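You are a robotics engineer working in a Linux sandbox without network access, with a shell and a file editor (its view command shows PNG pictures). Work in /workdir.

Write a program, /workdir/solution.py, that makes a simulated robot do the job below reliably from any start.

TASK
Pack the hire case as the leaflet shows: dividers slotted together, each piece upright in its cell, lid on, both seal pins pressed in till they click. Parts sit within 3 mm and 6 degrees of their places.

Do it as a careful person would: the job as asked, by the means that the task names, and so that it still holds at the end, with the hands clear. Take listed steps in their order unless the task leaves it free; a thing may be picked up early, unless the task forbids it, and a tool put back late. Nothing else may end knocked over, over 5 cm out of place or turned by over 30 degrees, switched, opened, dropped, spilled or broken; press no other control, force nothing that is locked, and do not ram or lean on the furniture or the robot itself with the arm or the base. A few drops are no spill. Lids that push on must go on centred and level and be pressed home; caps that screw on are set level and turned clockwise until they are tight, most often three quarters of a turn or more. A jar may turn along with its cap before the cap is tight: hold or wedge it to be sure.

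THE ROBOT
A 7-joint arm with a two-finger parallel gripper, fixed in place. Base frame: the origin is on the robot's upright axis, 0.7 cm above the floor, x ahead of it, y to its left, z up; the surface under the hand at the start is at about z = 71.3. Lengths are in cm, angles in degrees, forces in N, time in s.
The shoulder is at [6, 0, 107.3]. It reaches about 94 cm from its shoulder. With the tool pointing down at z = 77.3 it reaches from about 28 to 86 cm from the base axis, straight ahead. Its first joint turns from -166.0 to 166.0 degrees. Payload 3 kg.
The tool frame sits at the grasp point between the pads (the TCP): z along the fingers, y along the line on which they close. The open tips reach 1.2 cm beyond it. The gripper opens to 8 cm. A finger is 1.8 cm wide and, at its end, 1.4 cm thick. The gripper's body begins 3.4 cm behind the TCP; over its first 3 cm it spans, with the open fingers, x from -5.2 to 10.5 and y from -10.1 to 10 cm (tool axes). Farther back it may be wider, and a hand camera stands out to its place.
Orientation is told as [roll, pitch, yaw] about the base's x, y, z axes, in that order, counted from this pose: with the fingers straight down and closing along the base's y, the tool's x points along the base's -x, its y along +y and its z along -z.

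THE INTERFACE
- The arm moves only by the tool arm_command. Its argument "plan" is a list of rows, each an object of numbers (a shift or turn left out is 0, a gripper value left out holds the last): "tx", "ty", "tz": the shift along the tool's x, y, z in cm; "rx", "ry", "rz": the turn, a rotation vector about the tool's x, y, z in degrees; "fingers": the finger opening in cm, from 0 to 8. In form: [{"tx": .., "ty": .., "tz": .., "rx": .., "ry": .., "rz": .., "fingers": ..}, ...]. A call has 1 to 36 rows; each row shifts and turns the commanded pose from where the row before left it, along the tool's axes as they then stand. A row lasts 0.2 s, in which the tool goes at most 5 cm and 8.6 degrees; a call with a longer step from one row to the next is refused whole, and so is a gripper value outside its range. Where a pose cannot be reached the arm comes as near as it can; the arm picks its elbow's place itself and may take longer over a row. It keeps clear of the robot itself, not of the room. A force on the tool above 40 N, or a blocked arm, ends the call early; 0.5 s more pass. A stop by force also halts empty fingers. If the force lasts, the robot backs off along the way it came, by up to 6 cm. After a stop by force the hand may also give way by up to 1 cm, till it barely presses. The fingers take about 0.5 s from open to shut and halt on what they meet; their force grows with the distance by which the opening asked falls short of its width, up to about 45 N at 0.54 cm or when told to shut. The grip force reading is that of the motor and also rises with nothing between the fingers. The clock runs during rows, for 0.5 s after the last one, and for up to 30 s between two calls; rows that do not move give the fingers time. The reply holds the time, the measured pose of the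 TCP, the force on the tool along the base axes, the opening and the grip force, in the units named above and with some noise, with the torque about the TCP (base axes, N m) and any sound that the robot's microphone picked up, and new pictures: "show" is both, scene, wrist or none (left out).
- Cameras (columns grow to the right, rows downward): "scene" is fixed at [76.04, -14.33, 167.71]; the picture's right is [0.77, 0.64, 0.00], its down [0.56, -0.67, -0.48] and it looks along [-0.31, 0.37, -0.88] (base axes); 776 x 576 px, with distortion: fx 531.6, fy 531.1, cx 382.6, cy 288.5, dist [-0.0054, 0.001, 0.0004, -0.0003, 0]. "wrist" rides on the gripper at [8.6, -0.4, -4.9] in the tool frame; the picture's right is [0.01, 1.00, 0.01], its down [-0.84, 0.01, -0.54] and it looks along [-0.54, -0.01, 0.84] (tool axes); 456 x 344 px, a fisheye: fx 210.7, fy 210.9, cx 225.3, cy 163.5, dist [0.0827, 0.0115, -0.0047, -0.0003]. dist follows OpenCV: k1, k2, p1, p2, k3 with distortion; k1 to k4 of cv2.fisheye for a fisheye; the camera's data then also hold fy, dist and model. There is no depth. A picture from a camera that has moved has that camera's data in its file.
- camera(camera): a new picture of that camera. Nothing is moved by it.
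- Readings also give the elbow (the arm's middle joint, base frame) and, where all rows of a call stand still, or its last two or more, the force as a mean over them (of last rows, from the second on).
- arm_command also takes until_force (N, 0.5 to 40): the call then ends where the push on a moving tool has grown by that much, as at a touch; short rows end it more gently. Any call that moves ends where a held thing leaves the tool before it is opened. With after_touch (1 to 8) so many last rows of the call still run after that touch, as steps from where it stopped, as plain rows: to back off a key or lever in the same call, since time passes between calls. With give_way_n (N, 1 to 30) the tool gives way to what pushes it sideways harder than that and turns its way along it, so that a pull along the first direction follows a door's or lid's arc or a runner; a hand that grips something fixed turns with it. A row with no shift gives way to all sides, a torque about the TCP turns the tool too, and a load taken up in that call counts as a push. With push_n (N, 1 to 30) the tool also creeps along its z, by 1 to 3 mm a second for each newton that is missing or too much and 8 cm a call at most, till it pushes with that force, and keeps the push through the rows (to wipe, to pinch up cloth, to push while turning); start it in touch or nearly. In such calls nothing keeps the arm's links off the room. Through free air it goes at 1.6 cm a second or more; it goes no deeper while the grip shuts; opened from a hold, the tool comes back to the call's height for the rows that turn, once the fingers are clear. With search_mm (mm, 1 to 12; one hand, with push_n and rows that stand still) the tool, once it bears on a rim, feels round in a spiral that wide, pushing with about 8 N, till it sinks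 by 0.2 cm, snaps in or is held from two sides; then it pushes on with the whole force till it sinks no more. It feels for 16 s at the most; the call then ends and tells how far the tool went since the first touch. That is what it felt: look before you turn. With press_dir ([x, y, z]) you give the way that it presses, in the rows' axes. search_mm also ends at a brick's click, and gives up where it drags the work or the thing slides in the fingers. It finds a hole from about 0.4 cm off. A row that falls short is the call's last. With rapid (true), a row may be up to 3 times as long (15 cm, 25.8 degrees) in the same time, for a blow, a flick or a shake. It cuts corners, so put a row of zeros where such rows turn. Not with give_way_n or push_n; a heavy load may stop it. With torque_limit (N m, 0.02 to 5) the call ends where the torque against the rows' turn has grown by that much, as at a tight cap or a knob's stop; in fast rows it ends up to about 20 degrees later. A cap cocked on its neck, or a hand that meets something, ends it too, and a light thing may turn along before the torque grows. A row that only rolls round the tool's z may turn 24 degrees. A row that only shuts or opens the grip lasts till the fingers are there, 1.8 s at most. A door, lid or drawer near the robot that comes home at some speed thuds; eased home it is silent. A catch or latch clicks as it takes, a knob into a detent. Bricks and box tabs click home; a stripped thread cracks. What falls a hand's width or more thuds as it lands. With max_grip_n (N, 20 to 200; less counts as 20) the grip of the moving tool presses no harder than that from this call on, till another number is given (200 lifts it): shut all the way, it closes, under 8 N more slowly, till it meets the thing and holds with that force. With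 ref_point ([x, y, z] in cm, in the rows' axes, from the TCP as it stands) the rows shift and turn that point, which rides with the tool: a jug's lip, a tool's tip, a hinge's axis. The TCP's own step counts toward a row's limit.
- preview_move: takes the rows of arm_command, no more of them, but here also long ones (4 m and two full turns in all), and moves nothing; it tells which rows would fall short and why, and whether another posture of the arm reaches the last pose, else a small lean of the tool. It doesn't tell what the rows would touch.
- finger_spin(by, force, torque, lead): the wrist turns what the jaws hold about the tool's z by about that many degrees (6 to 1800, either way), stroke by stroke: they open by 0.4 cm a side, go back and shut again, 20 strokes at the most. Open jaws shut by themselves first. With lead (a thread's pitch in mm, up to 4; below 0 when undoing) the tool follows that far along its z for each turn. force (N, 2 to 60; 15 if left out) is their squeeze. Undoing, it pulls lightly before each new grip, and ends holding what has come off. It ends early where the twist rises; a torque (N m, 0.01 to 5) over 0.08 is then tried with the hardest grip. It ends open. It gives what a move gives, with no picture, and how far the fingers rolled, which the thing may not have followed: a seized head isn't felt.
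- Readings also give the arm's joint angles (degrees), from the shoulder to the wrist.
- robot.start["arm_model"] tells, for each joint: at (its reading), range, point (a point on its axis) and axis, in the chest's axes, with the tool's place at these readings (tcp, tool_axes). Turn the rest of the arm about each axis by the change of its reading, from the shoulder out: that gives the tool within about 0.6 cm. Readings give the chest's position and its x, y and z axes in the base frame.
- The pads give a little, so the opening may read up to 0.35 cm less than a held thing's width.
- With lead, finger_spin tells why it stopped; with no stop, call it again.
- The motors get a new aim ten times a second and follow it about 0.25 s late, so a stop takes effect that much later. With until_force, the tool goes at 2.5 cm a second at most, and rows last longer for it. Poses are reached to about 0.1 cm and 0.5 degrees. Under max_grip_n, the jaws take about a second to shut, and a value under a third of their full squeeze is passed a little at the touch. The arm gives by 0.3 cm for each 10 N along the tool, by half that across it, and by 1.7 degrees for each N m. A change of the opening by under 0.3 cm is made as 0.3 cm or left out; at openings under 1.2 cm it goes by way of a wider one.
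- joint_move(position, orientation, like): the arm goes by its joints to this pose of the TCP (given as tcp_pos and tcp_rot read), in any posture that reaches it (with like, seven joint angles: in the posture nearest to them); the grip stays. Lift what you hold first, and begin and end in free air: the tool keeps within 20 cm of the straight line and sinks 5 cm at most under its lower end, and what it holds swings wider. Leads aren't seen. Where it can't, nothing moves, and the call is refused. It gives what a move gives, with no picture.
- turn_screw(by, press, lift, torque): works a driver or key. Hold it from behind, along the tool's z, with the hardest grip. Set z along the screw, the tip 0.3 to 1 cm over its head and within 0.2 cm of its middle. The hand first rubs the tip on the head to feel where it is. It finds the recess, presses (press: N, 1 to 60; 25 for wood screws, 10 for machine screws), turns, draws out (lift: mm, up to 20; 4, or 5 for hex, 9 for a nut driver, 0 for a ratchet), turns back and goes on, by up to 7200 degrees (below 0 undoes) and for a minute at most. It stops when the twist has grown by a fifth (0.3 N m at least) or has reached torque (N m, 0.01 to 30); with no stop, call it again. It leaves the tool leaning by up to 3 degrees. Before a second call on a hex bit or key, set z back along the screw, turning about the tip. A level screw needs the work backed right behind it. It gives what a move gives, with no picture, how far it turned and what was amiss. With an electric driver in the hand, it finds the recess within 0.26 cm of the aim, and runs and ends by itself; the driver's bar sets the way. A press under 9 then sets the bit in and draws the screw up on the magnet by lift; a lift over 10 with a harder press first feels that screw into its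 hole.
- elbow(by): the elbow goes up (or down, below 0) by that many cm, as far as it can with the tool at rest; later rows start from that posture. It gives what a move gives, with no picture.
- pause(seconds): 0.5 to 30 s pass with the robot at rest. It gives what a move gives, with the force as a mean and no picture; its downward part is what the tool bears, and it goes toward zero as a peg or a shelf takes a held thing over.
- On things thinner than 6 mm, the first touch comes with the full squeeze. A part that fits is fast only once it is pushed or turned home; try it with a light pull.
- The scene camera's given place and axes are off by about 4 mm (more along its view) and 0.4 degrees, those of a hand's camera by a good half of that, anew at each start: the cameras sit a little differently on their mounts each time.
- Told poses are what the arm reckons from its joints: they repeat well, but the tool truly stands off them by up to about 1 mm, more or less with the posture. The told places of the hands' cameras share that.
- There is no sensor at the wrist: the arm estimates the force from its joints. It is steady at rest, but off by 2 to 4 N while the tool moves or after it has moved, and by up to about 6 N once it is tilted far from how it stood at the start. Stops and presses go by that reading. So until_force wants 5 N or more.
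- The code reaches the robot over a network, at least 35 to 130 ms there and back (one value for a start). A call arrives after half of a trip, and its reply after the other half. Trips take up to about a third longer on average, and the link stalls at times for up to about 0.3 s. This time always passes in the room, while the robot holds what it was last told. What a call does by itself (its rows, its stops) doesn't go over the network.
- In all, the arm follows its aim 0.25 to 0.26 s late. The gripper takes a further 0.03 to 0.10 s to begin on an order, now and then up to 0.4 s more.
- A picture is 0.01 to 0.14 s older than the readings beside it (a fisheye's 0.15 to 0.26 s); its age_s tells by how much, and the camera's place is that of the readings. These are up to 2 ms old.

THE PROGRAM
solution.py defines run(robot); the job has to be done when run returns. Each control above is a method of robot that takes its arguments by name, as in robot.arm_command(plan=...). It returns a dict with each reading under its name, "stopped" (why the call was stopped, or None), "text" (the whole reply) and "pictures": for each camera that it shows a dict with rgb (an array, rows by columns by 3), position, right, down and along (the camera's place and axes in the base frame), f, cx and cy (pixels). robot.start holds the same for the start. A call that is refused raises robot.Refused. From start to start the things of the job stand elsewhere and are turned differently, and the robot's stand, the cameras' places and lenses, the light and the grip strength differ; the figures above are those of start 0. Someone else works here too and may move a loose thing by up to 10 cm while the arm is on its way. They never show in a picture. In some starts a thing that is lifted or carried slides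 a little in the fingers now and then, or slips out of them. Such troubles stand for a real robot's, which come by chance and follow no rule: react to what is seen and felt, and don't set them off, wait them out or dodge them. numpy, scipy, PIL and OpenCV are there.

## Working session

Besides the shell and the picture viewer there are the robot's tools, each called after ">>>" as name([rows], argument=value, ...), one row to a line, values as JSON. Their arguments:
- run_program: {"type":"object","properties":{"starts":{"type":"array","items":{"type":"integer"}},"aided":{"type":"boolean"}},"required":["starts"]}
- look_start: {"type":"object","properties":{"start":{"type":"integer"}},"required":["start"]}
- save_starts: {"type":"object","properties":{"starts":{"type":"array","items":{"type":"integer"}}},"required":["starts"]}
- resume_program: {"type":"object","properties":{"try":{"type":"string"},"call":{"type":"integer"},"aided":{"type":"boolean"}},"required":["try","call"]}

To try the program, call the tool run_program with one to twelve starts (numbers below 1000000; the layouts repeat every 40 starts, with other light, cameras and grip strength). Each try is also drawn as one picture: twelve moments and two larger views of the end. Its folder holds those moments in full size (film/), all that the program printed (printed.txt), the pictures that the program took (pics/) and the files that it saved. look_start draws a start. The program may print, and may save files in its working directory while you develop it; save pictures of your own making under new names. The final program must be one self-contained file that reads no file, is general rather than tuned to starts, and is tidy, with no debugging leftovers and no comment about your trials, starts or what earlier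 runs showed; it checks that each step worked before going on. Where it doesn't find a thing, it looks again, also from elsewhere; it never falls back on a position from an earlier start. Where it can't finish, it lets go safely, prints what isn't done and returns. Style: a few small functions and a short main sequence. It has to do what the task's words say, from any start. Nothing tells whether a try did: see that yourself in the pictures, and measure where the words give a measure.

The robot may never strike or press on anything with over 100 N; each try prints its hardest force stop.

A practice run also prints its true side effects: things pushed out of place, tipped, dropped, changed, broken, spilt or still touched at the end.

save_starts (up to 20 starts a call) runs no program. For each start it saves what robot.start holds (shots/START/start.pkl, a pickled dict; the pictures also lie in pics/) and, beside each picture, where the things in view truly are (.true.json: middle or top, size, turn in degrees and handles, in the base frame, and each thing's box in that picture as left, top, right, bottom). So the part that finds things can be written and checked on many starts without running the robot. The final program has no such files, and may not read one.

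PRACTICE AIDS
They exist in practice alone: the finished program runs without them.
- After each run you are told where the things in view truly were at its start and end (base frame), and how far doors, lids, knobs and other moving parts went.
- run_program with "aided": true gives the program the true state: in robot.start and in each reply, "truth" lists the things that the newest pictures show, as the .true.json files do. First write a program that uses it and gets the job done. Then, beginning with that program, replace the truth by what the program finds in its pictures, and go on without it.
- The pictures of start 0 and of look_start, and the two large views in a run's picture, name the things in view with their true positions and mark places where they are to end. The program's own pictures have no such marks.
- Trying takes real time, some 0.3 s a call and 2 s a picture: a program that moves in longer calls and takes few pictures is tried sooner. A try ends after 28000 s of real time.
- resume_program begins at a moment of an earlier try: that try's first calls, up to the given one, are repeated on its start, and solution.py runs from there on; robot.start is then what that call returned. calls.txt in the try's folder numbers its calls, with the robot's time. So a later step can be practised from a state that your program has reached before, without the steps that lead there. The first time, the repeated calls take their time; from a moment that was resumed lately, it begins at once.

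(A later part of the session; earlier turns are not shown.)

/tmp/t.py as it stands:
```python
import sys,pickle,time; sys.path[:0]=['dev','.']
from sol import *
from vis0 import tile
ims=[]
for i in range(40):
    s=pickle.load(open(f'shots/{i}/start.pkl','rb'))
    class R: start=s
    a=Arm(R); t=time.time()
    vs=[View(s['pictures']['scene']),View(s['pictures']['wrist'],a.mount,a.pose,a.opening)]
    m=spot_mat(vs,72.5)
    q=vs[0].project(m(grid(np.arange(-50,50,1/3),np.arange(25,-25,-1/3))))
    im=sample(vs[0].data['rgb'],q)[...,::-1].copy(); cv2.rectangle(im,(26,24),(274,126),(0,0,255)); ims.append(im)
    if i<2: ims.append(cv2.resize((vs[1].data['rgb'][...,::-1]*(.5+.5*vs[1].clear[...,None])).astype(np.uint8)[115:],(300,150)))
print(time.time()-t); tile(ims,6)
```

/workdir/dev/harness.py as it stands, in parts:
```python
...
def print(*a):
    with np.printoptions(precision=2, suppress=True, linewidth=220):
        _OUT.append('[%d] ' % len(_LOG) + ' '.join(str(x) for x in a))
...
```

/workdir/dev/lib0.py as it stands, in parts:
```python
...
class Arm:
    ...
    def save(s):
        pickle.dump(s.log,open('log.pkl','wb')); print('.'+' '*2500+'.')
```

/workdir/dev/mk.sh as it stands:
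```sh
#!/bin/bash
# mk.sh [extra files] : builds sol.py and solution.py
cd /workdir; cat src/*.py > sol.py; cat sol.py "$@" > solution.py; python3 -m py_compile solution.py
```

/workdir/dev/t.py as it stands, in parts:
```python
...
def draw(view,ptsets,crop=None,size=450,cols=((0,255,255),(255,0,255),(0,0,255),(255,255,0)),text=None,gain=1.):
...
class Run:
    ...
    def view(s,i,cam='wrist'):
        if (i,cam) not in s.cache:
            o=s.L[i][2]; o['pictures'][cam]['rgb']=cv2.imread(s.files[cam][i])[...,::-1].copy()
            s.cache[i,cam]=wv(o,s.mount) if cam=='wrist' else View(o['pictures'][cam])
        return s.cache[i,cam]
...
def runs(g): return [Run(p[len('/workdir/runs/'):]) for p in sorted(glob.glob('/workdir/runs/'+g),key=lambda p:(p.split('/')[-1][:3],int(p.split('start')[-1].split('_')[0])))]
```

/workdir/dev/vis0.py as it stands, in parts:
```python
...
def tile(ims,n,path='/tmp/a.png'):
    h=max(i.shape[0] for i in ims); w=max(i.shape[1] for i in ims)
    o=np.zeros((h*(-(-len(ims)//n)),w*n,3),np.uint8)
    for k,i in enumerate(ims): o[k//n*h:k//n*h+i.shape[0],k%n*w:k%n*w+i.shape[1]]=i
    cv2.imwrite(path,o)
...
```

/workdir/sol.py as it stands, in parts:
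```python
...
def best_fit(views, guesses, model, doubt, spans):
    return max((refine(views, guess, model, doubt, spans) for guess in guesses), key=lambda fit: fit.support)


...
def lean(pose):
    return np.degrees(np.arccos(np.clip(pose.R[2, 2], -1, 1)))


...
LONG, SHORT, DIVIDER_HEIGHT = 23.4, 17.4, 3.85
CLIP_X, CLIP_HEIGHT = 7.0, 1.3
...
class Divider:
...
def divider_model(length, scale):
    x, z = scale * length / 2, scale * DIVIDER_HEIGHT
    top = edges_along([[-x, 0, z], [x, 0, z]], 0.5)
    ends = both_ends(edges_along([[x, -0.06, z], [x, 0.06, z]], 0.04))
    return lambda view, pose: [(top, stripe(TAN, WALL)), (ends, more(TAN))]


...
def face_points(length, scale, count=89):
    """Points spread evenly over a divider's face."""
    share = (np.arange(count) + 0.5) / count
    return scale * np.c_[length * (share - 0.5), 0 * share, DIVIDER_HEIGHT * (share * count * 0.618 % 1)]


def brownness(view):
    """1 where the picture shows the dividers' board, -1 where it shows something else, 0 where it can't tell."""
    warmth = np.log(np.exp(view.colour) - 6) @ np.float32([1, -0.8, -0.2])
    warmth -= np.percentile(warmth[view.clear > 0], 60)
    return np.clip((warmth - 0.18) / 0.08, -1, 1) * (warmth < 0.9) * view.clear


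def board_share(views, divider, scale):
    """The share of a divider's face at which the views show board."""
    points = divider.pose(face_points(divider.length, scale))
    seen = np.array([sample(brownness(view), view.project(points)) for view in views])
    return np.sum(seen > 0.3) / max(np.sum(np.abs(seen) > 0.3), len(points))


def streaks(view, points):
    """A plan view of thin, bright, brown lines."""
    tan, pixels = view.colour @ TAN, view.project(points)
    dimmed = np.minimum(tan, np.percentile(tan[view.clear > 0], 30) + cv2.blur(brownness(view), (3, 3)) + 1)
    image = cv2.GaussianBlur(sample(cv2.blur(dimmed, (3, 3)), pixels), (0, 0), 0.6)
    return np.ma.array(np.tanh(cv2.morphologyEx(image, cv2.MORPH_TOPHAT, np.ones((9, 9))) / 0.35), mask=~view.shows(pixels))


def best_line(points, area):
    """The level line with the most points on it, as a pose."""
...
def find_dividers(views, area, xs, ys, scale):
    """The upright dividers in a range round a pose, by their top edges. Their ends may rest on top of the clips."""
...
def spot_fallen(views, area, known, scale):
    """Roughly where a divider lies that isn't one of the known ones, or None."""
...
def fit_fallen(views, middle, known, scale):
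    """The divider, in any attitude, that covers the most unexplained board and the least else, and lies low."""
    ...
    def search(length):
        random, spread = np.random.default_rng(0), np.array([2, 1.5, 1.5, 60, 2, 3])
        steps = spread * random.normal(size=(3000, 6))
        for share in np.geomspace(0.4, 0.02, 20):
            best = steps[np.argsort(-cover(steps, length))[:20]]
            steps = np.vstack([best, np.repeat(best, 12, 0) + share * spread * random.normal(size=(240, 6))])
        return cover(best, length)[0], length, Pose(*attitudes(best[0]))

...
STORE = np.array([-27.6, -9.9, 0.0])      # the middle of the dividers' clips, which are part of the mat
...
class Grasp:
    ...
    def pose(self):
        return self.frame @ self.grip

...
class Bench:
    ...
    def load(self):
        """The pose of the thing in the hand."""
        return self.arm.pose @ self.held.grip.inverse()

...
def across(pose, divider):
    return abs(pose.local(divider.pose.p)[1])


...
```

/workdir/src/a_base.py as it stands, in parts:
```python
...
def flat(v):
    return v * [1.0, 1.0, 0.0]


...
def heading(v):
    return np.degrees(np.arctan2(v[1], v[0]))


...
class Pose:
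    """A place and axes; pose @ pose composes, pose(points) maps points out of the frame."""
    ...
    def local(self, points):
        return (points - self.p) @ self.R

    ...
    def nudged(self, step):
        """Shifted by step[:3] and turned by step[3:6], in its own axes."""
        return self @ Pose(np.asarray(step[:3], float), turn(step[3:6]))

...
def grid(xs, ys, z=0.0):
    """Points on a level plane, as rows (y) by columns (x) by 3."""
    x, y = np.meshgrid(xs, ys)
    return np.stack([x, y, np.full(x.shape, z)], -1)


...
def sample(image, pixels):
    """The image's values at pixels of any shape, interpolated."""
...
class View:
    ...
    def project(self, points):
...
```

```bash
cd /workdir && sed -n 1,135p src/d_parts.py
```

```text
# ---------------------------------------------------------------- finding dividers, lid and pins

LONG, SHORT, DIVIDER_HEIGHT = 23.4, 17.4, 3.85
CLIP_X, CLIP_HEIGHT = 7.0, 1.3
LID = np.array([12.62, 9.6, 3.75])
HANDLE = np.array([2.55, 0.6, 5.95])
TAB_THICKNESS, TAB_HOLE_RADIUS = 0.6, 0.5
HOLDER = np.array([0.8, 0.8, 2.45])
HEAD_RADIUS, HEAD_HEIGHT, SHANK_RADIUS, SHANK_LENGTH = 1.03, 1.55, 0.39, 2.3


@dataclass(eq=False)
class Divider:
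    length: float
    pose: Pose          # at the middle of its lower edge, with x along it
    fallen: bool = False


def divider_model(length, scale):
    x, z = scale * length / 2, scale * DIVIDER_HEIGHT
    top = edges_along([[-x, 0, z], [x, 0, z]], 0.5)
    ends = both_ends(edges_along([[x, -0.06, z], [x, 0.06, z]], 0.04))
    return lambda view, pose: [(top, stripe(TAN, WALL)), (ends, more(TAN))]


def divider_solid(length, scale):
    return scale * box_corners((-length / 2, length / 2), (-WALL / 2, WALL / 2), (0, DIVIDER_HEIGHT))


def face_points(length, scale, count=89):
    """Points spread evenly over a divider's face."""
    share = (np.arange(count) + 0.5) / count
    return scale * np.c_[length * (share - 0.5), 0 * share, DIVIDER_HEIGHT * (share * count * 0.618 % 1)]


def brownness(view):
    """1 where the picture shows the dividers' board, -1 where it shows something else, 0 where it can't tell."""
    warmth = np.log(np.exp(view.colour) - 6) @ np.float32([1, -0.8, -0.2])
    warmth -= np.percentile(warmth[view.clear > 0], 60)
    return np.clip((warmth - 0.18) / 0.08, -1, 1) * (warmth < 0.9) * view.clear


def board_share(views, divider, scale):
    """The share of a divider's face at which the views show board."""
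    points = divider.pose(face_points(divider.length, scale))
    seen = np.array([sample(brownness(view), view.project(points)) for view in views])
    return np.sum(seen > 0.3) / max(np.sum(np.abs(seen) > 0.3), len(points))


def streaks(view, points):
    """A plan view of thin, bright, brown lines."""
    tan, pixels = view.colour @ TAN, view.project(points)
    dimmed = np.minimum(tan, np.percentile(tan[view.clear > 0], 30) + cv2.blur(brownness(view), (3, 3)) + 1)
    image = cv2.GaussianBlur(sample(cv2.blur(dimmed, (3, 3)), pixels), (0, 0), 0.6)
    return np.ma.array(np.tanh(cv2.morphologyEx(image, cv2.MORPH_TOPHAT, np.ones((9, 9))) / 0.35), mask=~view.shows(pixels))


def best_line(points, area):
    """The level line with the most points on it, as a pose."""
    bins = np.arange(-30, 30, 0.1)
    frames = [area.nudged([0, 0, 0, 0, 0, yaw]) for yaw in np.arange(-90, 90, 0.5)]
    votes = np.array([np.histogram(frame.local(points)[:, 1], len(bins), (-30.05, 29.95))[0] for frame in frames])
    row, column = np.unravel_index(ndimage.gaussian_filter1d(votes * 1.0, 1).argmax(), votes.shape)
    return frames[row].nudged([0, bins[column], 0, 0, 0, 0])


def find_dividers(views, area, xs, ys, scale):
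    """The upright dividers in a range round a pose, by their top edges. Their ends may rest on top of the clips."""
    points = area(grid(np.arange(*xs, 0.1), np.arange(*ys, 0.1), scale * DIVIDER_HEIGHT))
    image = np.ma.stack([streaks(view, points) for view in views]).mean(0).filled(0)
    bright = points[(image > 0.15) & (image > 1.2 * cv2.blur(image, (7, 7)))]
    seats = [((a + b) / 2, heading([2 * CLIP_X, a - b])) for a, b in product((0, CLIP_HEIGHT), repeat=2)]
    for _ in range(8):
        line = best_line(bright, area)
        x, y, _ = line.local(bright).T
        run = np.sort(x[np.abs(y) < 0.2])
        run = max(np.split(run, np.nonzero(np.diff(run) > 1.3)[0] + 1), key=len)
        bright = bright[np.abs(y) > 0.7]
        if len(run) > 80 and np.ptp(run) > 0.85 * SHORT:
            length = min((LONG, SHORT), key=lambda size: abs(scale * size - np.ptp(run)))
            middles = np.linspace(run[0] + scale * length / 2, run[-1] - scale * length / 2, 3)[[1, 0, 2]]
            guesses = [line.nudged([x, 0, z, 0, tilt, 0]) for z, tilt in seats for x in middles]
            fit = best_fit(views, guesses, divider_model(length, scale), (1, 0.3, 0, 0, 0, 1), (5, 3, 2))
            print("   line", length, area.local(fit.pose.p), round(lean(fit.pose)), round(fit.support, 2), round(board_share(views, Divider(length, fit.pose), scale), 2)) if fit.support < 0.75 or abs(area.local(fit.pose.p)[2]) > 0.1 else 0  #D
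            if fit.support > 0.6 and board_share(views, Divider(length, fit.pose), scale) > 0.85:
                yield Divider(length, fit.pose)


def unexplained(view, dividers, scale):
    """The brownness of a picture without the board that belongs to the known dividers."""
    brown, mask = brownness(view), np.ones_like(view.clear)
    for divider in dividers:
        for x in (np.arange(8) - 3.5) * divider.length / 8:
            view.blot(mask, divider.pose(divider_solid(divider.length / 8, scale) + scale * x * X))
    return np.minimum(brown, cv2.erode(mask, np.ones((7, 7))))


def spot_fallen(views, area, known, scale):
    """Roughly where a divider lies that isn't one of the known ones, or None."""
    def shape(x, y):
        out = outside(x, y, (scale * SHORT / 2, 1.0))
        return np.where(out < 0, 1.0, -0.05 * (out < 2))

    points = grid(np.arange(-30, 15, 0.4), np.arange(-14, 36, 0.4), 3.0)
    images = [sample(unexplained(view, known, scale).clip(0), view.project(area(points))) for view in views]
    score, pose = match_shape(np.sort(images, 0)[-2], points, shape, 12, range(0, 180, 3))
    if score > 0.15: print("  stray score", round(float(score), 2))  #D
    return area @ pose if score > 0.25 else None


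def slot_contrast(views, pose, length, scale):
    """How plainly the slots show: in a long divider's upper half, or in a short one's lower half."""
    xs, zs = ((-CELL, 0, CELL), np.arange(2.5, 3.6, 0.2)) if length == LONG else ((-3, 3), np.arange(0.3, 1.4, 0.2))
    points = pose(scale * grid(np.add.outer(xs, np.arange(-0.9, 1, 0.1)).ravel(), zs)[..., [0, 2, 1]])
    strips = [sample(view.colour, view.project(points)).reshape(len(zs), len(xs), -1, 3) for view in views]
    return np.sum(np.std(np.median(strips, 1), 2))


def fit_fallen(views, middle, known, scale):
    """The divider, in any attitude, that covers the most unexplained board and the least else, and lies low."""
    browns = [cv2.blur(unexplained(view, known, scale), (3, 3)) for view in views]
    down = -scale * DIVIDER_HEIGHT / 2 * Z

    def attitudes(steps):
        return middle(steps[..., :3]), middle.R @ Rotation.from_euler("xyz", steps[..., 3:], degrees=True).as_matrix()

    def cover(steps, length):
        places, axes = attitudes(steps)
        points, total = places[:, None] + (face_points(length, scale) + down) @ axes.transpose(0, 2, 1), 0
        for view, brown in zip(views, browns):
            rays = (points - view.camera.p) @ axes
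            areas = length * np.abs(rays) @ [0, DIVIDER_HEIGHT, WALL / 2] / norm(rays) ** 3
            total = total + np.sum(areas * sample(brown, view.project(points)), 1)
```

```bash
cd /workdir && sed -n 135,215p src/d_parts.py; grep -E "line|store" runs/021_start7/out.txt | sed -n 1,24p | cut -c1-230
```

```text
            total = total + np.sum(areas * sample(brown, view.project(points)), 1)
        return total * (1 - 0.03 * steps[:, 2])

    def search(length):
        random, spread = np.random.default_rng(0), np.array([2, 1.5, 1.5, 60, 2, 3])
        steps = spread * random.normal(size=(3000, 6))
        for share in np.geomspace(0.4, 0.02, 20):
            best = steps[np.argsort(-cover(steps, length))[:20]]
            steps = np.vstack([best, np.repeat(best, 12, 0) + share * spread * random.normal(size=(240, 6))])
        return cover(best, length)[0], length, Pose(*attitudes(best[0]))

    _, length, pose = max(map(search, (LONG, SHORT)))
    ways = [pose.nudged([0, 0, 0, roll, 0, 0]) @ Pose(down) for roll in (0, 180)]
    return Divider(length, max(ways, key=lambda way: slot_contrast(views, way, length, scale)), fallen=True)


def lid_model(scale):
    top = scale * edges_along(rectangle(*LID), 1.0)
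    tabs = scale * np.vstack([lug_edges(TAB_THICKNESS), hole_edges(TAB_HOLE_RADIUS, TAB_THICKNESS)[:, ::-1]])
    handle = scale * np.vstack([rectangle(*HANDLE), rectangle(*HANDLE[:2], LID[2] + 0.1)])

    def model(view, pose):
        return [(top, differs), (silhouette(view, pose, [handle], 0.35), differs),
                (unhidden(view, pose, tabs, [pose(scale * rectangle(*LID))]), more(LIGHT + BLUE))]
    return model


def edginess(views, points):
    """A plan view of the edges that the pictures agree on."""
    def feature(colours, shown):
        smooth = cv2.GaussianBlur(colours, (0, 0), 0.8)
        return np.tanh(norm(np.hypot(*np.gradient(smooth, axis=(0, 1)))) / 0.06)
    return plan_view(views, points, feature)


def find_lid(views, area, scale):
    """The lid within about 15 cm of a pose: a plain rectangle with the handle in its middle."""
    def shape(x, y):
        out, handle = outside(x, y, scale * LID), outside(x, y, scale * HANDLE)
        return np.select([handle < 0.3, handle < 1, out < -0.6, out < 0.3], [3.0, 0.0, -0.25, 1.0])

    points = area.p + grid(*[np.arange(-26, 26, 0.25)] * 2, scale * LID[2])
    pose = match_shape(edginess(views, points), points, shape, 17, np.arange(0, 180, 2))[1]
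    return refine(views, pose.shifted(-scale * LID[2] * Z), lid_model(scale), (0.5, 0.5, 0.2, 1, 1, 2), (6, 4, 2, 2))


def pin_solids(scale):
    """The pin's frame lies under its head, with z away from its tip."""
    head = [ring(HEAD_RADIUS), ring(HEAD_RADIUS, HEAD_HEIGHT - 0.24), ring(HEAD_RADIUS - 0.24, HEAD_HEIGHT)]
    shank = [ring(SHANK_RADIUS), ring(SHANK_RADIUS, 0.28 - SHANK_LENGTH), ring(0.2, -SHANK_LENGTH)]
    return [scale * np.vstack(head), scale * np.vstack(shank)]


def pin_model(scale):
    return lambda view, pose: [(silhouette(view, pose, pin_solids(scale), 0.2), more(RED))]


def head_model(scale):
    return lambda view, pose: [(silhouette(view, pose, pin_solids(scale)[:1], 0.2), more(RED))]


def red_spots(views, points):
    """The points of a level grid at which the pictures agree on something red, reddest first."""
    def redness(colours, shown):
        return np.clip(colours @ RED - np.median(colours[shown] @ RED) - 0.15, 0, 0.6)

    image = cv2.GaussianBlur(plan_view(views, points, redness), (0, 0), 1.2)
    peaks = (image == ndimage.maximum_filter(image, 7)) & (image > 0.15)
    return points[peaks][np.argsort(-image[peaks])]


def fit_pin(views, head, mat, scale):
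    """The best fit of a pin with its head near the point. It lies, sloping on the mat's edge, or stands on its head."""
    uneven = abs(past_mat(head, mat, scale)) < 3
    below, model = on_ground(head, mat, scale), pin_model(scale)
    guesses = [lying(below + scale * Z - 0.6 * towards(yaw), yaw) for yaw in range(0, 360, 30)]
    fits = [best_fit(views, guesses, model, (0.15 * uneven, 0.6, 0.6, 20, 10 * uneven), (6, 4, 2)),
            refine(views, Pose(below + scale * HEAD_HEIGHT * Z, turn(180 * X)), model, (0.6, 0.6), (6, 4, 2))]
    return max(fits, key=lambda fit: fit.support)
[20]    line 17.4 [-1.04 -5.24  0.  ] 0 0.74 0.97
[20] store [-30.82   3.34  -0.08] [(23.4, -30.7, -11.8, 0.0), (23.4, -28.9, -9.0, 0.0), (17.4, -32.3, -14.8, 0.0), (17.4, -30.7, -17.0, 0.0), (17.4, -31.7, -19.7, 0.0)] 5
[41] store [-30.8    3.34  -0.08] [(17.4, -32.0, -9.3, 0.0), (17.4, -32.3, -14.8, 0.0), (17.4, -30.7, -17.0, 0.0), (17.4, -31.8, -19.6, 0.0), (23.4, -30.5, -12.9, 0.9)] 4
[54] store [-30.78   3.35  -0.1 ] [(17.4, -32.0, -9.4, 0.0), (17.4, -32.3, -14.8, 0.0), (17.4, -30.7, -17.0, 0.0), (17.4, -31.8, -19.7, 0.0), (23.4, -30.5, -12.9, 0.9)] 4
[66]    line 17.4 [4.79 6.74 0.  ] 0 0.65 0.98
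[69] store [-30.82   3.34  -0.06] [(17.4, -32.3, -14.8, 0.0), (17.4, -30.7, -17.0, 0.0), (17.4, -31.8, -19.7, 0.0), (17.4, -25.9, -7.7, 0.0), (17.4, -32.0, -9.4, 0.0), (23.4, -34.4, -13.3, 1.3)] 4
[89]    line 17.4 [8.54 7.34 0.  ] 0 0.69 0.88
[92] store [-30.79   3.31  -0.07] [(17.4, -32.3, -14.8, 0.0), (17.4, -30.7, -17.1, 0.0), (17.4, -22.2, -7.1, 0.0), (17.4, -31.7, -19.7, 0.0), (17.4, -32.0, -9.4, 0.0), (23.4, -34.4, -13.7, 1.5)] 4
[117] store [-30.77   3.32  -0.12] [(17.4, -32.3, -14.8, 0.0), (17.4, -30.7, -17.0, 0.0), (17.4, -31.7, -19.7, 0.0), (17.4, -25.9, -7.8, 0.0), (17.4, -32.0, -9.4, 0.0), (23.4, -30.6, -1.6, 4.0)] 4
[143] store [-30.8    3.31  -0.09] [(17.4, -32.3, -14.8, 0.0), (17.4, -30.7, -17.1, 0.0), (17.4, -31.8, -19.7, 0.0), (17.4, -25.9, -7.8, 0.0), (17.4, -32.0, -9.4, 0.0), (23.4, -30.7, -1.3, 4.0)] 4
[169] store [-30.78   3.33  -0.09] [(17.4, -32.3, -14.8, 0.0), (17.4, -30.7, -17.1, 0.0), (17.4, -31.7, -19.7, 0.0), (17.4, -26.0, -7.8, 0.0), (17.4, -32.0, -9.4, 0.0), (23.4, -30.7, -1.9, 4.0)] 4
[187] store [-30.8    3.33  -0.11] [(17.4, -32.3, -14.8, 0.0), (17.4, -30.7, -17.1, 0.0), (17.4, -31.7, -19.7, 0.0), (17.4, -25.9, -7.8, 0.0), (17.4, -32.0, -9.4, 0.0), (23.4, -30.6, -2.0, 4.0)] 4
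[213] store [-30.79   3.35  -0.06] [(17.4, -32.3, -14.9, 0.0), (17.4, -30.7, -17.1, 0.0), (17.4, -31.7, -19.7, 0.0), (17.4, -25.9, -7.8, 0.0), (17.4, -32.0, -9.4, 0.0), (23.4, -31.3, -1.6, 3.9)] 3
[239] store [-30.82   3.36  -0.09] [(17.4, -32.3, -14.8, 0.0), (17.4, -30.7, -17.0, 0.0), (17.4, -31.7, -19.7, 0.0), (17.4, -25.9, -7.8, 0.0), (17.4, -32.0, -9.4, 0.0), (23.4, -30.1, -1.6, 4.0)] 3
[265] store [-30.79   3.34  -0.09] [(17.4, -32.3, -14.8, 0.0), (17.4, -30.7, -17.0, 0.0), (17.4, -31.7, -19.7, 0.0), (17.4, -25.9, -7.8, 0.0), (17.4, -32.0, -9.4, 0.0), (23.4, -30.9, -1.8, 4.0)] 3
[288]    line 17.4 [-1.01 -5.24  0.  ] 0 0.75 0.97
[288]    line 17.4 [1.17 2.92 0.  ] 0 0.31 0.06
[291] store [-30.85   3.05  -0.12] [(17.4, -32.3, -14.8, 0.0), (17.4, -30.7, -17.0, 0.0), (17.4, -31.7, -19.7, 0.0), (23.4, -30.9, -2.1, 4.0)] 3
[314]    line 17.4 [1.48 2.98 0.  ] 0 0.31 0.07
[317] store [-30.85   3.02  -0.13] [(17.4, -32.3, -14.8, 0.0), (17.4, -30.7, -17.0, 0.0), (17.4, -31.7, -19.7, 0.0), (23.4, -28.9, -8.2, -0.0)] 3
[332] store [-30.84   3.12  -0.13] [(17.4, -32.3, -14.8, 0.0), (17.4, -30.7, -17.1, 0.0), (17.4, -31.7, -19.7, 0.0), (23.4, -25.4, -7.6, -0.1)] 3
[346] store [-30.86   3.07  -0.14] [(17.4, -32.3, -14.9, 0.0), (17.4, -30.7, -17.1, 0.0), (17.4, -31.7, -19.7, 0.0), (23.4, -25.4, -7.6, -0.1)] 3
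[378] store [-30.83   3.07  -0.14] [(17.4, -32.3, -14.9, 0.0), (17.4, -30.7, -17.1, 0.0), (17.4, -31.7, -19.7, 0.0), (23.4, -30.4, 9.8, 4.8)] 3
```

```bash
cd /workdir && cat > /tmp/a.py <<'E'
exec(open('/workdir/dev/t.py').read())
r=Run('021_start7')
ii=[i for i in r.idx if 60<=i<=69]; print(ii)
P=r.case(np.c_[np.linspace(-25.9-8.7,-25.9+8.7,20),np.full(20,-7.7),np.full(20,3.85)])
tile([draw(r.view(i),[P],size=620,text=i,gain=1.3) for i in ii[:6]],3)
E
python3 /tmp/a.py | cut -c1-1500
```

```text
[62, 63, 64, 65, 66, 67, 68]
```

View /tmp/a.png

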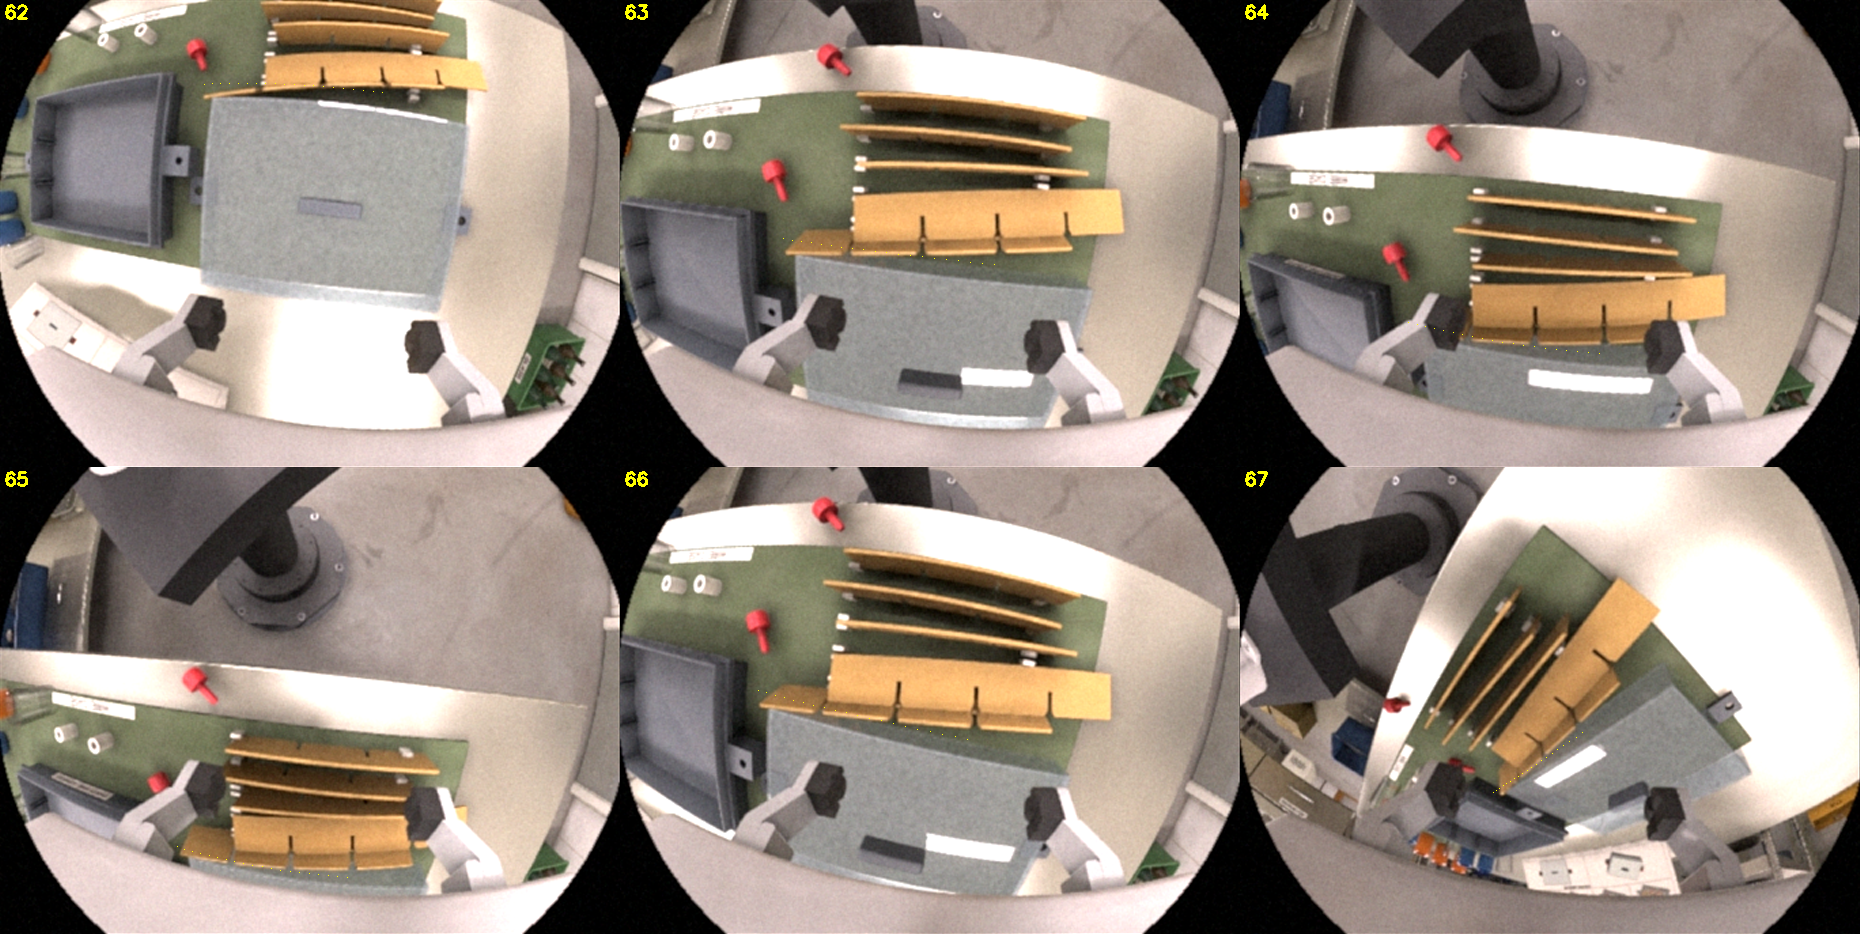

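```bash
cd /workdir
cat > dev/td.py <<'E'
exec(open('/workdir/dev/t.py').read())
import re
def surveys(r):
    out=[]
    for i in r.idx:
        if 'survey_store' in r.L[i][3]:
            if out and i-out[-1][-1]<=3 and all('survey_store' in r.L[j][3] for j in range(out[-1][-1],i)) and len(out[-1])<7: out[-1].append(i)
            else: out.append([i])
    return [o for o in out if len(o) in (4,7)]
def mat_of(r):
    m=re.search(r'mat \[(.*?)\]',open(r.path+'/out.txt').read()); return r.case@Pose(np.array(m.group(1).split(),float))
E
cat > /tmp/a.py <<'E'
exec(open('/workdir/dev/td.py').read())
_sc=sol.slot_contrast; log=[]
def sc(*a):
    v=_sc(*a); log.append(v); return v
sol.slot_contrast=sc; sol.print=lambda *a:0
for r in runs('02[01]_*')+runs('018_*'):
    store=mat_of(r)@Pose(r.scale*STORE); n=0
    for s in surveys(r):
        if len(s)==7 and n<5:
            n+=1
            V=[r.view(i) for i in s]; fresh=list(find_dividers(V[1:4],store,(-26,20),(-17,17),r.scale))
            spot=spot_fallen(V[:4],store,fresh,r.scale)
            if not spot: continue
            f=fit_fallen(V,spot,[d for d in fresh if across(spot,d)>2.5],r.scale)
            print(r.path[-11:],s[0],f.length,r.case.local(f.pose.p).round(1),round(lean(f.pose)),np.round(log[-2:],2))
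E
dev/mk.sh dev/harness.py; time python3 /tmp/a.py
```

```text
020_start13 60 23.4 [-29.8 -11.2   1.1] 70 [2.2  6.71]
020_start17 112 17.4 [-31.1 -17.6   1.5] 59 [0.77 9.39]
020_start17 123 17.4 [-30.7 -17.6   1.4] 60 [9.04 0.74]
/021_start7 34 23.4 [-30.5 -12.8   0.9] 59 [17.4   1.05]
/021_start7 47 23.4 [-30.5 -12.9   0.9] 58 [17.32  1.05]
/021_start7 62 23.4 [-34.3 -12.9   1.6] 77 [14.26  1.71]
/021_start7 85 23.4 [-34.  -13.    1.3] 79 [11.65  1.83]
/021_start7 110 23.4 [-30.4  -1.6   4. ] 96 [0.53 4.93]
021_start13 60 23.4 [-29.7 -11.6   1.3] 84 [12.72  0.43]
021_start13 75 23.4 [-33.1 -11.7   1.3] 87 [ 0.43 13.03]
021_start13 100 23.4 [-29.3   8.    3.9] 90 [0.38 3.16]
021_start13 126 23.4 [-29.9   8.4   3.9] 90 [0.3  3.19]
021_start13 151 23.4 [-29.7   8.4   3.9] 91 [0.43 3.33]
021_start17 112 17.4 [-31.4 -17.5   1.3] 60 [0.81 9.71]
021_start17 127 17.4 [-34.7 -21.3   1. ] 85 [9.27 1.12]
021_start17 156 17.4 [-34.7 -21.4   0.9] 85 [9.45 0.31]
021_start17 181 17.4 [-29.4  -2.6   3.9] 88 [0.98 4.53]
021_start17 207 17.4 [-28.8  -2.2   3.9] 88 [4.61 1.62]
/018_start9 34 23.4 [-30.4  -9.2   1. ] 41 [7.61 1.04]
018_start17 112 17.4 [-31.1 -17.6   1.5] 61 [0.83 9.21]
018_start17 137 17.4 [-29.1   0.4   5.4] 170 [2.47 3.29]
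018_start18 108 17.4 [-27.9  -2.7   3.8] 1 [3.78 1.59]
real	0m31.348s
user	0m30.278s
sys	0m1.525s
```

```bash
cd /workdir && cat > /tmp/a.py <<'E'
exec(open('/workdir/dev/td.py').read())
sol.print=lambda *a:0
def worst(views, divider, scale):
    points = divider.pose(face_points(divider.length, scale,144)).reshape(4,-1,3)
    seen = np.hstack([sample(view.br, view.project(points)) for view in views])
    return np.min(np.sum(seen > 0.3,1) / np.maximum(np.sum(np.abs(seen) > 0.3,1), 36))
def fd(views, area, xs, ys, scale):
    points = area(grid(np.arange(*xs, 0.1), np.arange(*ys, 0.1), scale * DIVIDER_HEIGHT))
    image = np.ma.stack([streaks(view, points) for view in views]).mean(0).filled(0)
    bright = points[(image > 0.15) & (image > 1.2 * cv2.blur(image, (7, 7)))]
    seats = [((a + b) / 2, heading([2 * CLIP_X, a - b])) for a, b in product((0, CLIP_HEIGHT), repeat=2)]
    for _ in range(8):
        line = best_line(bright, area)
        x, y, _ = line.local(bright).T
        run = np.sort(x[np.abs(y) < 0.2])
        run = max(np.split(run, np.nonzero(np.diff(run) > 1.3)[0] + 1), key=len)
        bright = bright[np.abs(y) > 0.7]
        if len(run) > 60 and np.ptp(run) > 0.55 * SHORT:
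            o=[area.local(line.p)[1],np.ptp(run)/scale]
            for length in (LONG,SHORT):
                middles = np.linspace(run[0] + scale * length / 2, run[-1] - scale * length / 2, 3)[[1, 0, 2]]
                guesses = [line.nudged([x, 0, z, 0, tilt, 0]) for z, tilt in seats for x in middles]
                fit = best_fit(views, guesses, divider_model(length, scale), (1, 0.3, 0, 0, 0, 1), (5, 3, 2))
                d=Divider(length, fit.pose); o+=[fit.support,board_share(views,d,scale),worst(views,d,scale)]
            yield o
A=[]
for r in (runs('02[01]_*')+runs('01[68]_*'))[int(sys.argv[1])::2]:
    store=mat_of(r)@Pose(r.scale*STORE)
    for s in surveys(r)[:4]:
        V=[r.view(i) for i in s[1:4]]
        for v in V: v.br=brownness(v)
        for o in fd(V,store,(-26,20),(-17,17),r.scale): A.append([int(r.path.split('/')[-1][:3]),r.k,s[0]]+o)
np.save('/tmp/A%s.npy'%sys.argv[1],A)
E
export OMP_NUM_THREADS=1 OPENBLAS_NUM_THREADS=1; time (python3 /tmp/a.py 0 & python3 /tmp/a.py 1; wait); python3 -c "
import numpy as np
np.set_printoptions(precision=2,suppress=True,linewidth=200)
A=np.vstack([np.load('/tmp/A%d.npy'%i) for i in (0,1)])
L=abs(A[:,4]-23.4)<1; S=abs(A[:,4]-17.4)<1
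print(L.sum(),S.sum()); print(np.percentile(A[L,4:],[0,2,50,100],axis=0)); print(np.percentile(A[S,4:],[0,2,50,95,100],axis=0))
print(A[~L&~S]); print(A[S&(A[:,7]>.6)])"
```

```text
70 196
[[23.29  0.57  0.93  0.85  0.63  0.94  0.86]
 [23.35  0.58  0.94  0.86  0.65  0.95  0.88]
 [23.58  0.94  0.99  0.96  0.95  0.99  0.97]
 [24.35  0.98  1.    0.99  0.99  1.    1.  ]]
[[16.95  0.46  0.63  0.    0.63  0.94  0.88]
 [17.26  0.51  0.66  0.    0.68  0.95  0.91]
 [17.56  0.75  0.77  0.01  0.98  0.98  0.97]
 [17.74  0.79  0.82  0.39  1.    1.    0.99]
 [18.01  0.92  0.98  0.96  1.    1.    1.  ]]
[[ 20.    13.    60.    -2.6   21.02   0.78   0.85   0.67   1.     0.99   0.98]
 [ 21.    17.    68.    -0.83  10.9    0.63   0.     0.     0.59   0.     0.  ]
 [ 20.    16.    34.     5.19  25.38   0.83   0.86   0.24   0.6    1.     0.98]
 [ 20.    16.    44.     5.19  25.28   0.76   0.99   0.97   0.79   0.98   0.96]
 [ 21.    25.    60.     5.    25.5    0.91   0.98   0.96   0.86   0.97   0.95]
 [ 16.     8.    75.     2.6   24.46   0.86   1.     0.97   0.83   0.99   0.97]
 [ 18.    13.    60.     0.3   15.99   0.24   0.96   0.87   0.29   0.94   0.75]
 [ 18.    18.   108.    13.6   10.25   0.55   0.7    0.58   0.51   0.67   0.52]]
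[[21.    7.   34.    5.17 16.95  0.92  0.98  0.96  0.92  0.98  0.97]
 [21.    7.   47.    5.17 16.95  0.91  0.98  0.96  0.94  0.98  0.97]]
real	1m15.861s
user	2m16.449s
sys	0m1.095s
```

```bash
cd /workdir && python3 -c "
import numpy as np
np.set_printoptions(precision=2,suppress=True,linewidth=200)
A=np.vstack([np.load('/tmp/A%d.npy'%i) for i in (0,1)])
L=abs(A[:,4]-23.4)<1; S=abs(A[:,4]-17.4)<1
print(A[L&(A[:,5]<.8)]); print(A[S&(A[:,8]<.8)])"; cat src/a_fit.py | sed -n 1,142p
```

```text
[[20.   17.   16.    5.1  23.61  0.68  0.97  0.93  0.76  0.98  0.95]
 [20.   17.   42.    5.1  23.61  0.59  0.97  0.93  0.69  0.98  0.95]
 [21.    7.   62.    5.95 23.5   0.57  0.96  0.95  0.63  0.98  0.96]
 [21.   17.   42.    5.1  23.74  0.58  0.97  0.93  0.63  0.98  0.92]
 [18.   17.   16.    5.1  23.61  0.71  0.98  0.93  0.77  0.98  0.95]
 [18.   17.   42.    5.1  23.61  0.61  0.97  0.93  0.7   0.98  0.94]]
[[20.   13.   16.   -5.1  17.64  0.51  0.77  0.09  0.67  0.99  0.98]
 [20.   13.   42.   -5.1  17.74  0.51  0.76  0.09  0.69  0.99  0.98]
 [20.   13.   60.   -5.1  17.64  0.51  0.77  0.08  0.69  0.99  0.98]
 [20.   13.   92.    0.   17.64  0.64  0.82  0.06  0.8   0.99  0.98]
 [20.   13.   92.   -5.1  17.64  0.51  0.77  0.09  0.7   0.99  0.98]
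 [20.   17.   16.   -5.4  17.54  0.51  0.74  0.02  0.71  0.98  0.98]
 [20.   17.   42.   -5.4  17.63  0.51  0.75  0.02  0.71  0.98  0.98]
 [20.   17.   68.   -5.4  17.63  0.56  0.76  0.04  0.77  0.99  0.98]
 [21.    7.   16.   -5.2  17.34  0.56  0.71  0.01  0.74  0.97  0.95]
 [21.   17.   16.   -5.3  17.56  0.52  0.75  0.02  0.73  0.99  0.98]
 [21.   17.   42.   -5.3  17.56  0.51  0.76  0.04  0.71  0.99  0.98]
 [21.   17.   68.   -5.3  17.56  0.51  0.75  0.02  0.72  0.99  0.98]
 [16.   27.   16.   -5.   17.61  0.53  0.75  0.02  0.72  0.99  0.97]
 [18.    9.   16.   -5.47 17.38  0.57  0.63  0.01  0.74  0.94  0.89]
 [18.    9.   34.   -5.47 17.41  0.57  0.63  0.    0.75  0.95  0.92]
 [18.   17.   42.   -5.4  17.63  0.51  0.75  0.02  0.71  0.99  0.98]
 [18.   17.   68.   -5.4  17.63  0.67  0.77  0.48  0.79  0.98  0.98]
 [20.   16.   34.   -6.2  17.51  0.61  0.75  0.45  0.72  0.98  0.96]
 [20.   16.   44.   -6.2  17.61  0.64  0.76  0.42  0.75  0.99  0.99]
 [20.   18.   42.   -5.2  17.42  0.56  0.67  0.    0.78  0.96  0.91]
 [21.   13.   42.   -5.1  17.61  0.54  0.77  0.08  0.76  0.99  0.97]
 [21.   13.   60.   -0.1  17.61  0.67  0.8   0.03  0.8   0.98  0.96]
 [21.   13.   60.   -5.1  17.61  0.51  0.75  0.02  0.68  0.98  0.98]
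 [21.   13.   75.   -0.1  17.71  0.57  0.82  0.04  0.71  0.99  0.97]
 [21.   13.   75.   -2.6  17.71  0.57  0.8   0.    0.7   1.    0.97]
 [21.   13.   75.   -5.1  17.61  0.46  0.75  0.02  0.63  1.    0.99]
 [21.   25.   16.   -6.69 17.47  0.58  0.69  0.    0.8   0.97  0.96]
 [21.   25.   42.   -6.69 17.47  0.58  0.7   0.    0.8   0.97  0.97]
 [16.   24.   27.   -5.46 17.48  0.6   0.76  0.02  0.79  0.99  0.99]
 [16.   24.   53.   -5.46 17.47  0.57  0.77  0.02  0.75  0.99  0.98]
 [18.   13.   16.   -5.1  17.74  0.51  0.77  0.09  0.67  0.99  0.98]
 [18.   13.   42.   -5.1  17.63  0.52  0.75  0.02  0.69  0.99  0.98]
 [18.   13.   60.   -5.1  17.63  0.51  0.75  0.02  0.68  0.99  0.98]]


# ---------------------------------------------------------------- fitting models to pictures
# An edge is a pair of close points, directed so that the thing lies to its left.

GREEN = np.array([-0.4, 1.0, -0.6], np.float32)
RED = np.array([1.0, -1.0, 0.0], np.float32)
BLUE = np.array([-0.5, -0.5, 1.0], np.float32)
ORANGE = np.array([1.0, -0.5, -0.5], np.float32)
LIGHT = np.full(3, 1 / 3, np.float32)
TAN = LIGHT / 2 + ORANGE


def more(colour):
    """The contrast of a thing that has more of this colour than what is beside it."""
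    return lambda steps, zoom: steps @ colour


def differs(steps, zoom):
    """The contrast of a thing of any colour."""
    return norm(steps) / np.sqrt(3)


def stripe(colour, width):
    """The contrast of a narrow face whose middle runs along the edge."""
    def contrast(steps, zoom):
        rise, half = steps @ colour, round(2 * np.clip(width * zoom, 2, 8))
        return np.sqrt(np.roll(rise, half, 1).clip(0) * np.roll(-rise, -half, 1).clip(0))
    return contrast


def edges_along(corners, spacing):
    """Edges at even distances along a chain of points."""
    corners = np.asarray(corners, float)
    way = np.r_[0, np.cumsum(norm(np.diff(corners, axis=0)))]
    count = max(round(way[-1] / spacing), 1)
    at = (np.arange(count)[:, None] + [0.5, 0.52]) * way[-1] / count
    return np.stack([np.interp(at, way, column) for column in corners.T], -1)


def ring(radius, z=0.0, count=36):
    angles = np.linspace(0, 2 * np.pi, count + 1)
    return np.c_[radius * np.cos(angles), radius * np.sin(angles), np.full(count + 1, z)]


def rectangle(x, y, z):
    return np.array([[x, -y, z], [x, y, z], [-x, y, z], [-x, -y, z], [x, -y, z]])


def both_ends(edges):
    return np.vstack([edges, edges * [-1, -1, 1]])


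def silhouette(view, pose, solids, spacing):
    """The edges round the picture of a thing that is made of convex solids."""
    hulls = [solid[cv2.convexHull(np.float32(view.project(pose(solid))), None, True, False)[:, 0]]
             for solid in solids]
    parts = [unhidden(view, pose, edges_along(np.vstack([hull, hull[:1]]), spacing),
                      [pose(other) for other in hulls if other is not hull]) for hull in hulls]
    return np.vstack(parts)


def unhidden(view, pose, edges, solids):
    """Those of a thing's edges that the solids don't cover."""
    mask = np.ones_like(view.clear)
    for solid in solids:
        view.blot(mask, solid)
    return edges[sample(mask, view.project(pose(edges[:, 0]))) > 0.99]


def edge_pixels(view, edges):
    """Where edges appear, and their normals towards the thing."""
    ends = view.project(edges)
    along = unit(ends[..., 1, :] - ends[..., 0, :])
    return ends[..., 0, :], along[..., ::-1] * [1, -1]


def find_edges(view, edges, contrast, span):
    """The best step in colour within span pixels of each edge: pixels, normals and strengths."""
    pixels, normals = edge_pixels(view, edges)
    offsets = np.arange(-span - 5, span + 5.1, 0.25)
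    line = pixels[:, None] + offsets[:, None] * normals[:, None]
    aside = normals[:, None, ::-1] * [1, -1]
    colours = np.mean([sample(view.colour, line + k * aside) for k in (-1, 0, 1)], 0)
    zoom = view.data["f"] * np.sum(1 / norm(edges[:, 0] - view.told.p)) / max(len(edges), 1)
    steps = contrast(ndimage.gaussian_filter1d(colours[:, 6:] - colours[:, :-6], 1.0, axis=1), zoom)
    before, here, after, offsets = steps[:, 16:-18], steps[:, 17:-17], steps[:, 18:-16], offsets[20:-20]
    peaks = np.where((here >= before) & (here > after), np.maximum(here, 0), 0)
    best = np.arange(len(edges)), np.argmax(np.sqrt(peaks) / (1 + (offsets / span) ** 2), 1)
    bend = np.minimum(before - 2 * here + after, -1e-9)
    found = offsets[best[1]] + np.clip((before - after) / bend, -1, 1)[best] / 8
    return pixels + found[:, None] * normals, normals, peaks[best]


@dataclass
class Fit:
    pose: Pose
    growth: float       # the thing's size against the model's
    support: float      # the share of the edges in view that are where the model has them


def refine(views, pose, model, doubt, spans=(5, 3, 2)):
    """Moves a model until its edges meet those in the pictures.

    model(view, pose) lists (edges, contrast). doubt tells how unsure the start is: three shifts
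    and three turns in the thing's axes, then, if wanted, its growth and the hand camera's mount.
    """
    doubt = np.pad(np.array(doubt, float), (0, 13 - len(doubt)))
    spread = np.diag(doubt)[:, doubt > 0]
    mount, first_mount = views[0].mount, views[0].mount.copy()

    def apply(free):
        values = spread @ free
        mount[:] = first_mount + values[7:]
        return pose.nudged(values), 1 + values[6]

    def misses(free):
        placed, growth = apply(free)
        return np.concatenate([np.sum((view.project(placed(points * growth)) - pixels) * normals, 1)
                               for view, points, pixels, normals in matches])

    def cost(free):
        miss = misses(free) / (0.25 * span)
        return np.r_[np.sign(miss) * np.sqrt(np.log1p(miss ** 2)), free]

    free = np.zeros(spread.shape[1])
    for span in spans:
        (placed, growth), matches, in_view = apply(free), [], 0
        for view in views:
            parts, slack = [], np.clip(20 / norm(view.camera.p - placed.p), 1, 2)
            for edges, contrast in model(view, placed):
                edges = edges[view.shows(view.project(placed(edges[:, 0] * growth)))]
                pixels, normals, strength = find_edges(view, placed(edges * growth), contrast, slack * span)
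                parts.append([values[strength > 0.03] for values in (edges[:, 0], pixels, normals / slack)])
                in_view += len(edges)
            matches.append((view, *map(np.vstack, zip(*parts))))
        free = least_squares(cost, free, method="lm", ftol=1e-3).x
    return Fit(*apply(free), np.sum(np.abs(misses(free)) < 0.9) / max(in_view, 12))


def best_fit(views, guesses, model, doubt, spans):
    return max((refine(views, guess, model, doubt, spans) for guess in guesses), key=lambda fit: fit.support)
```

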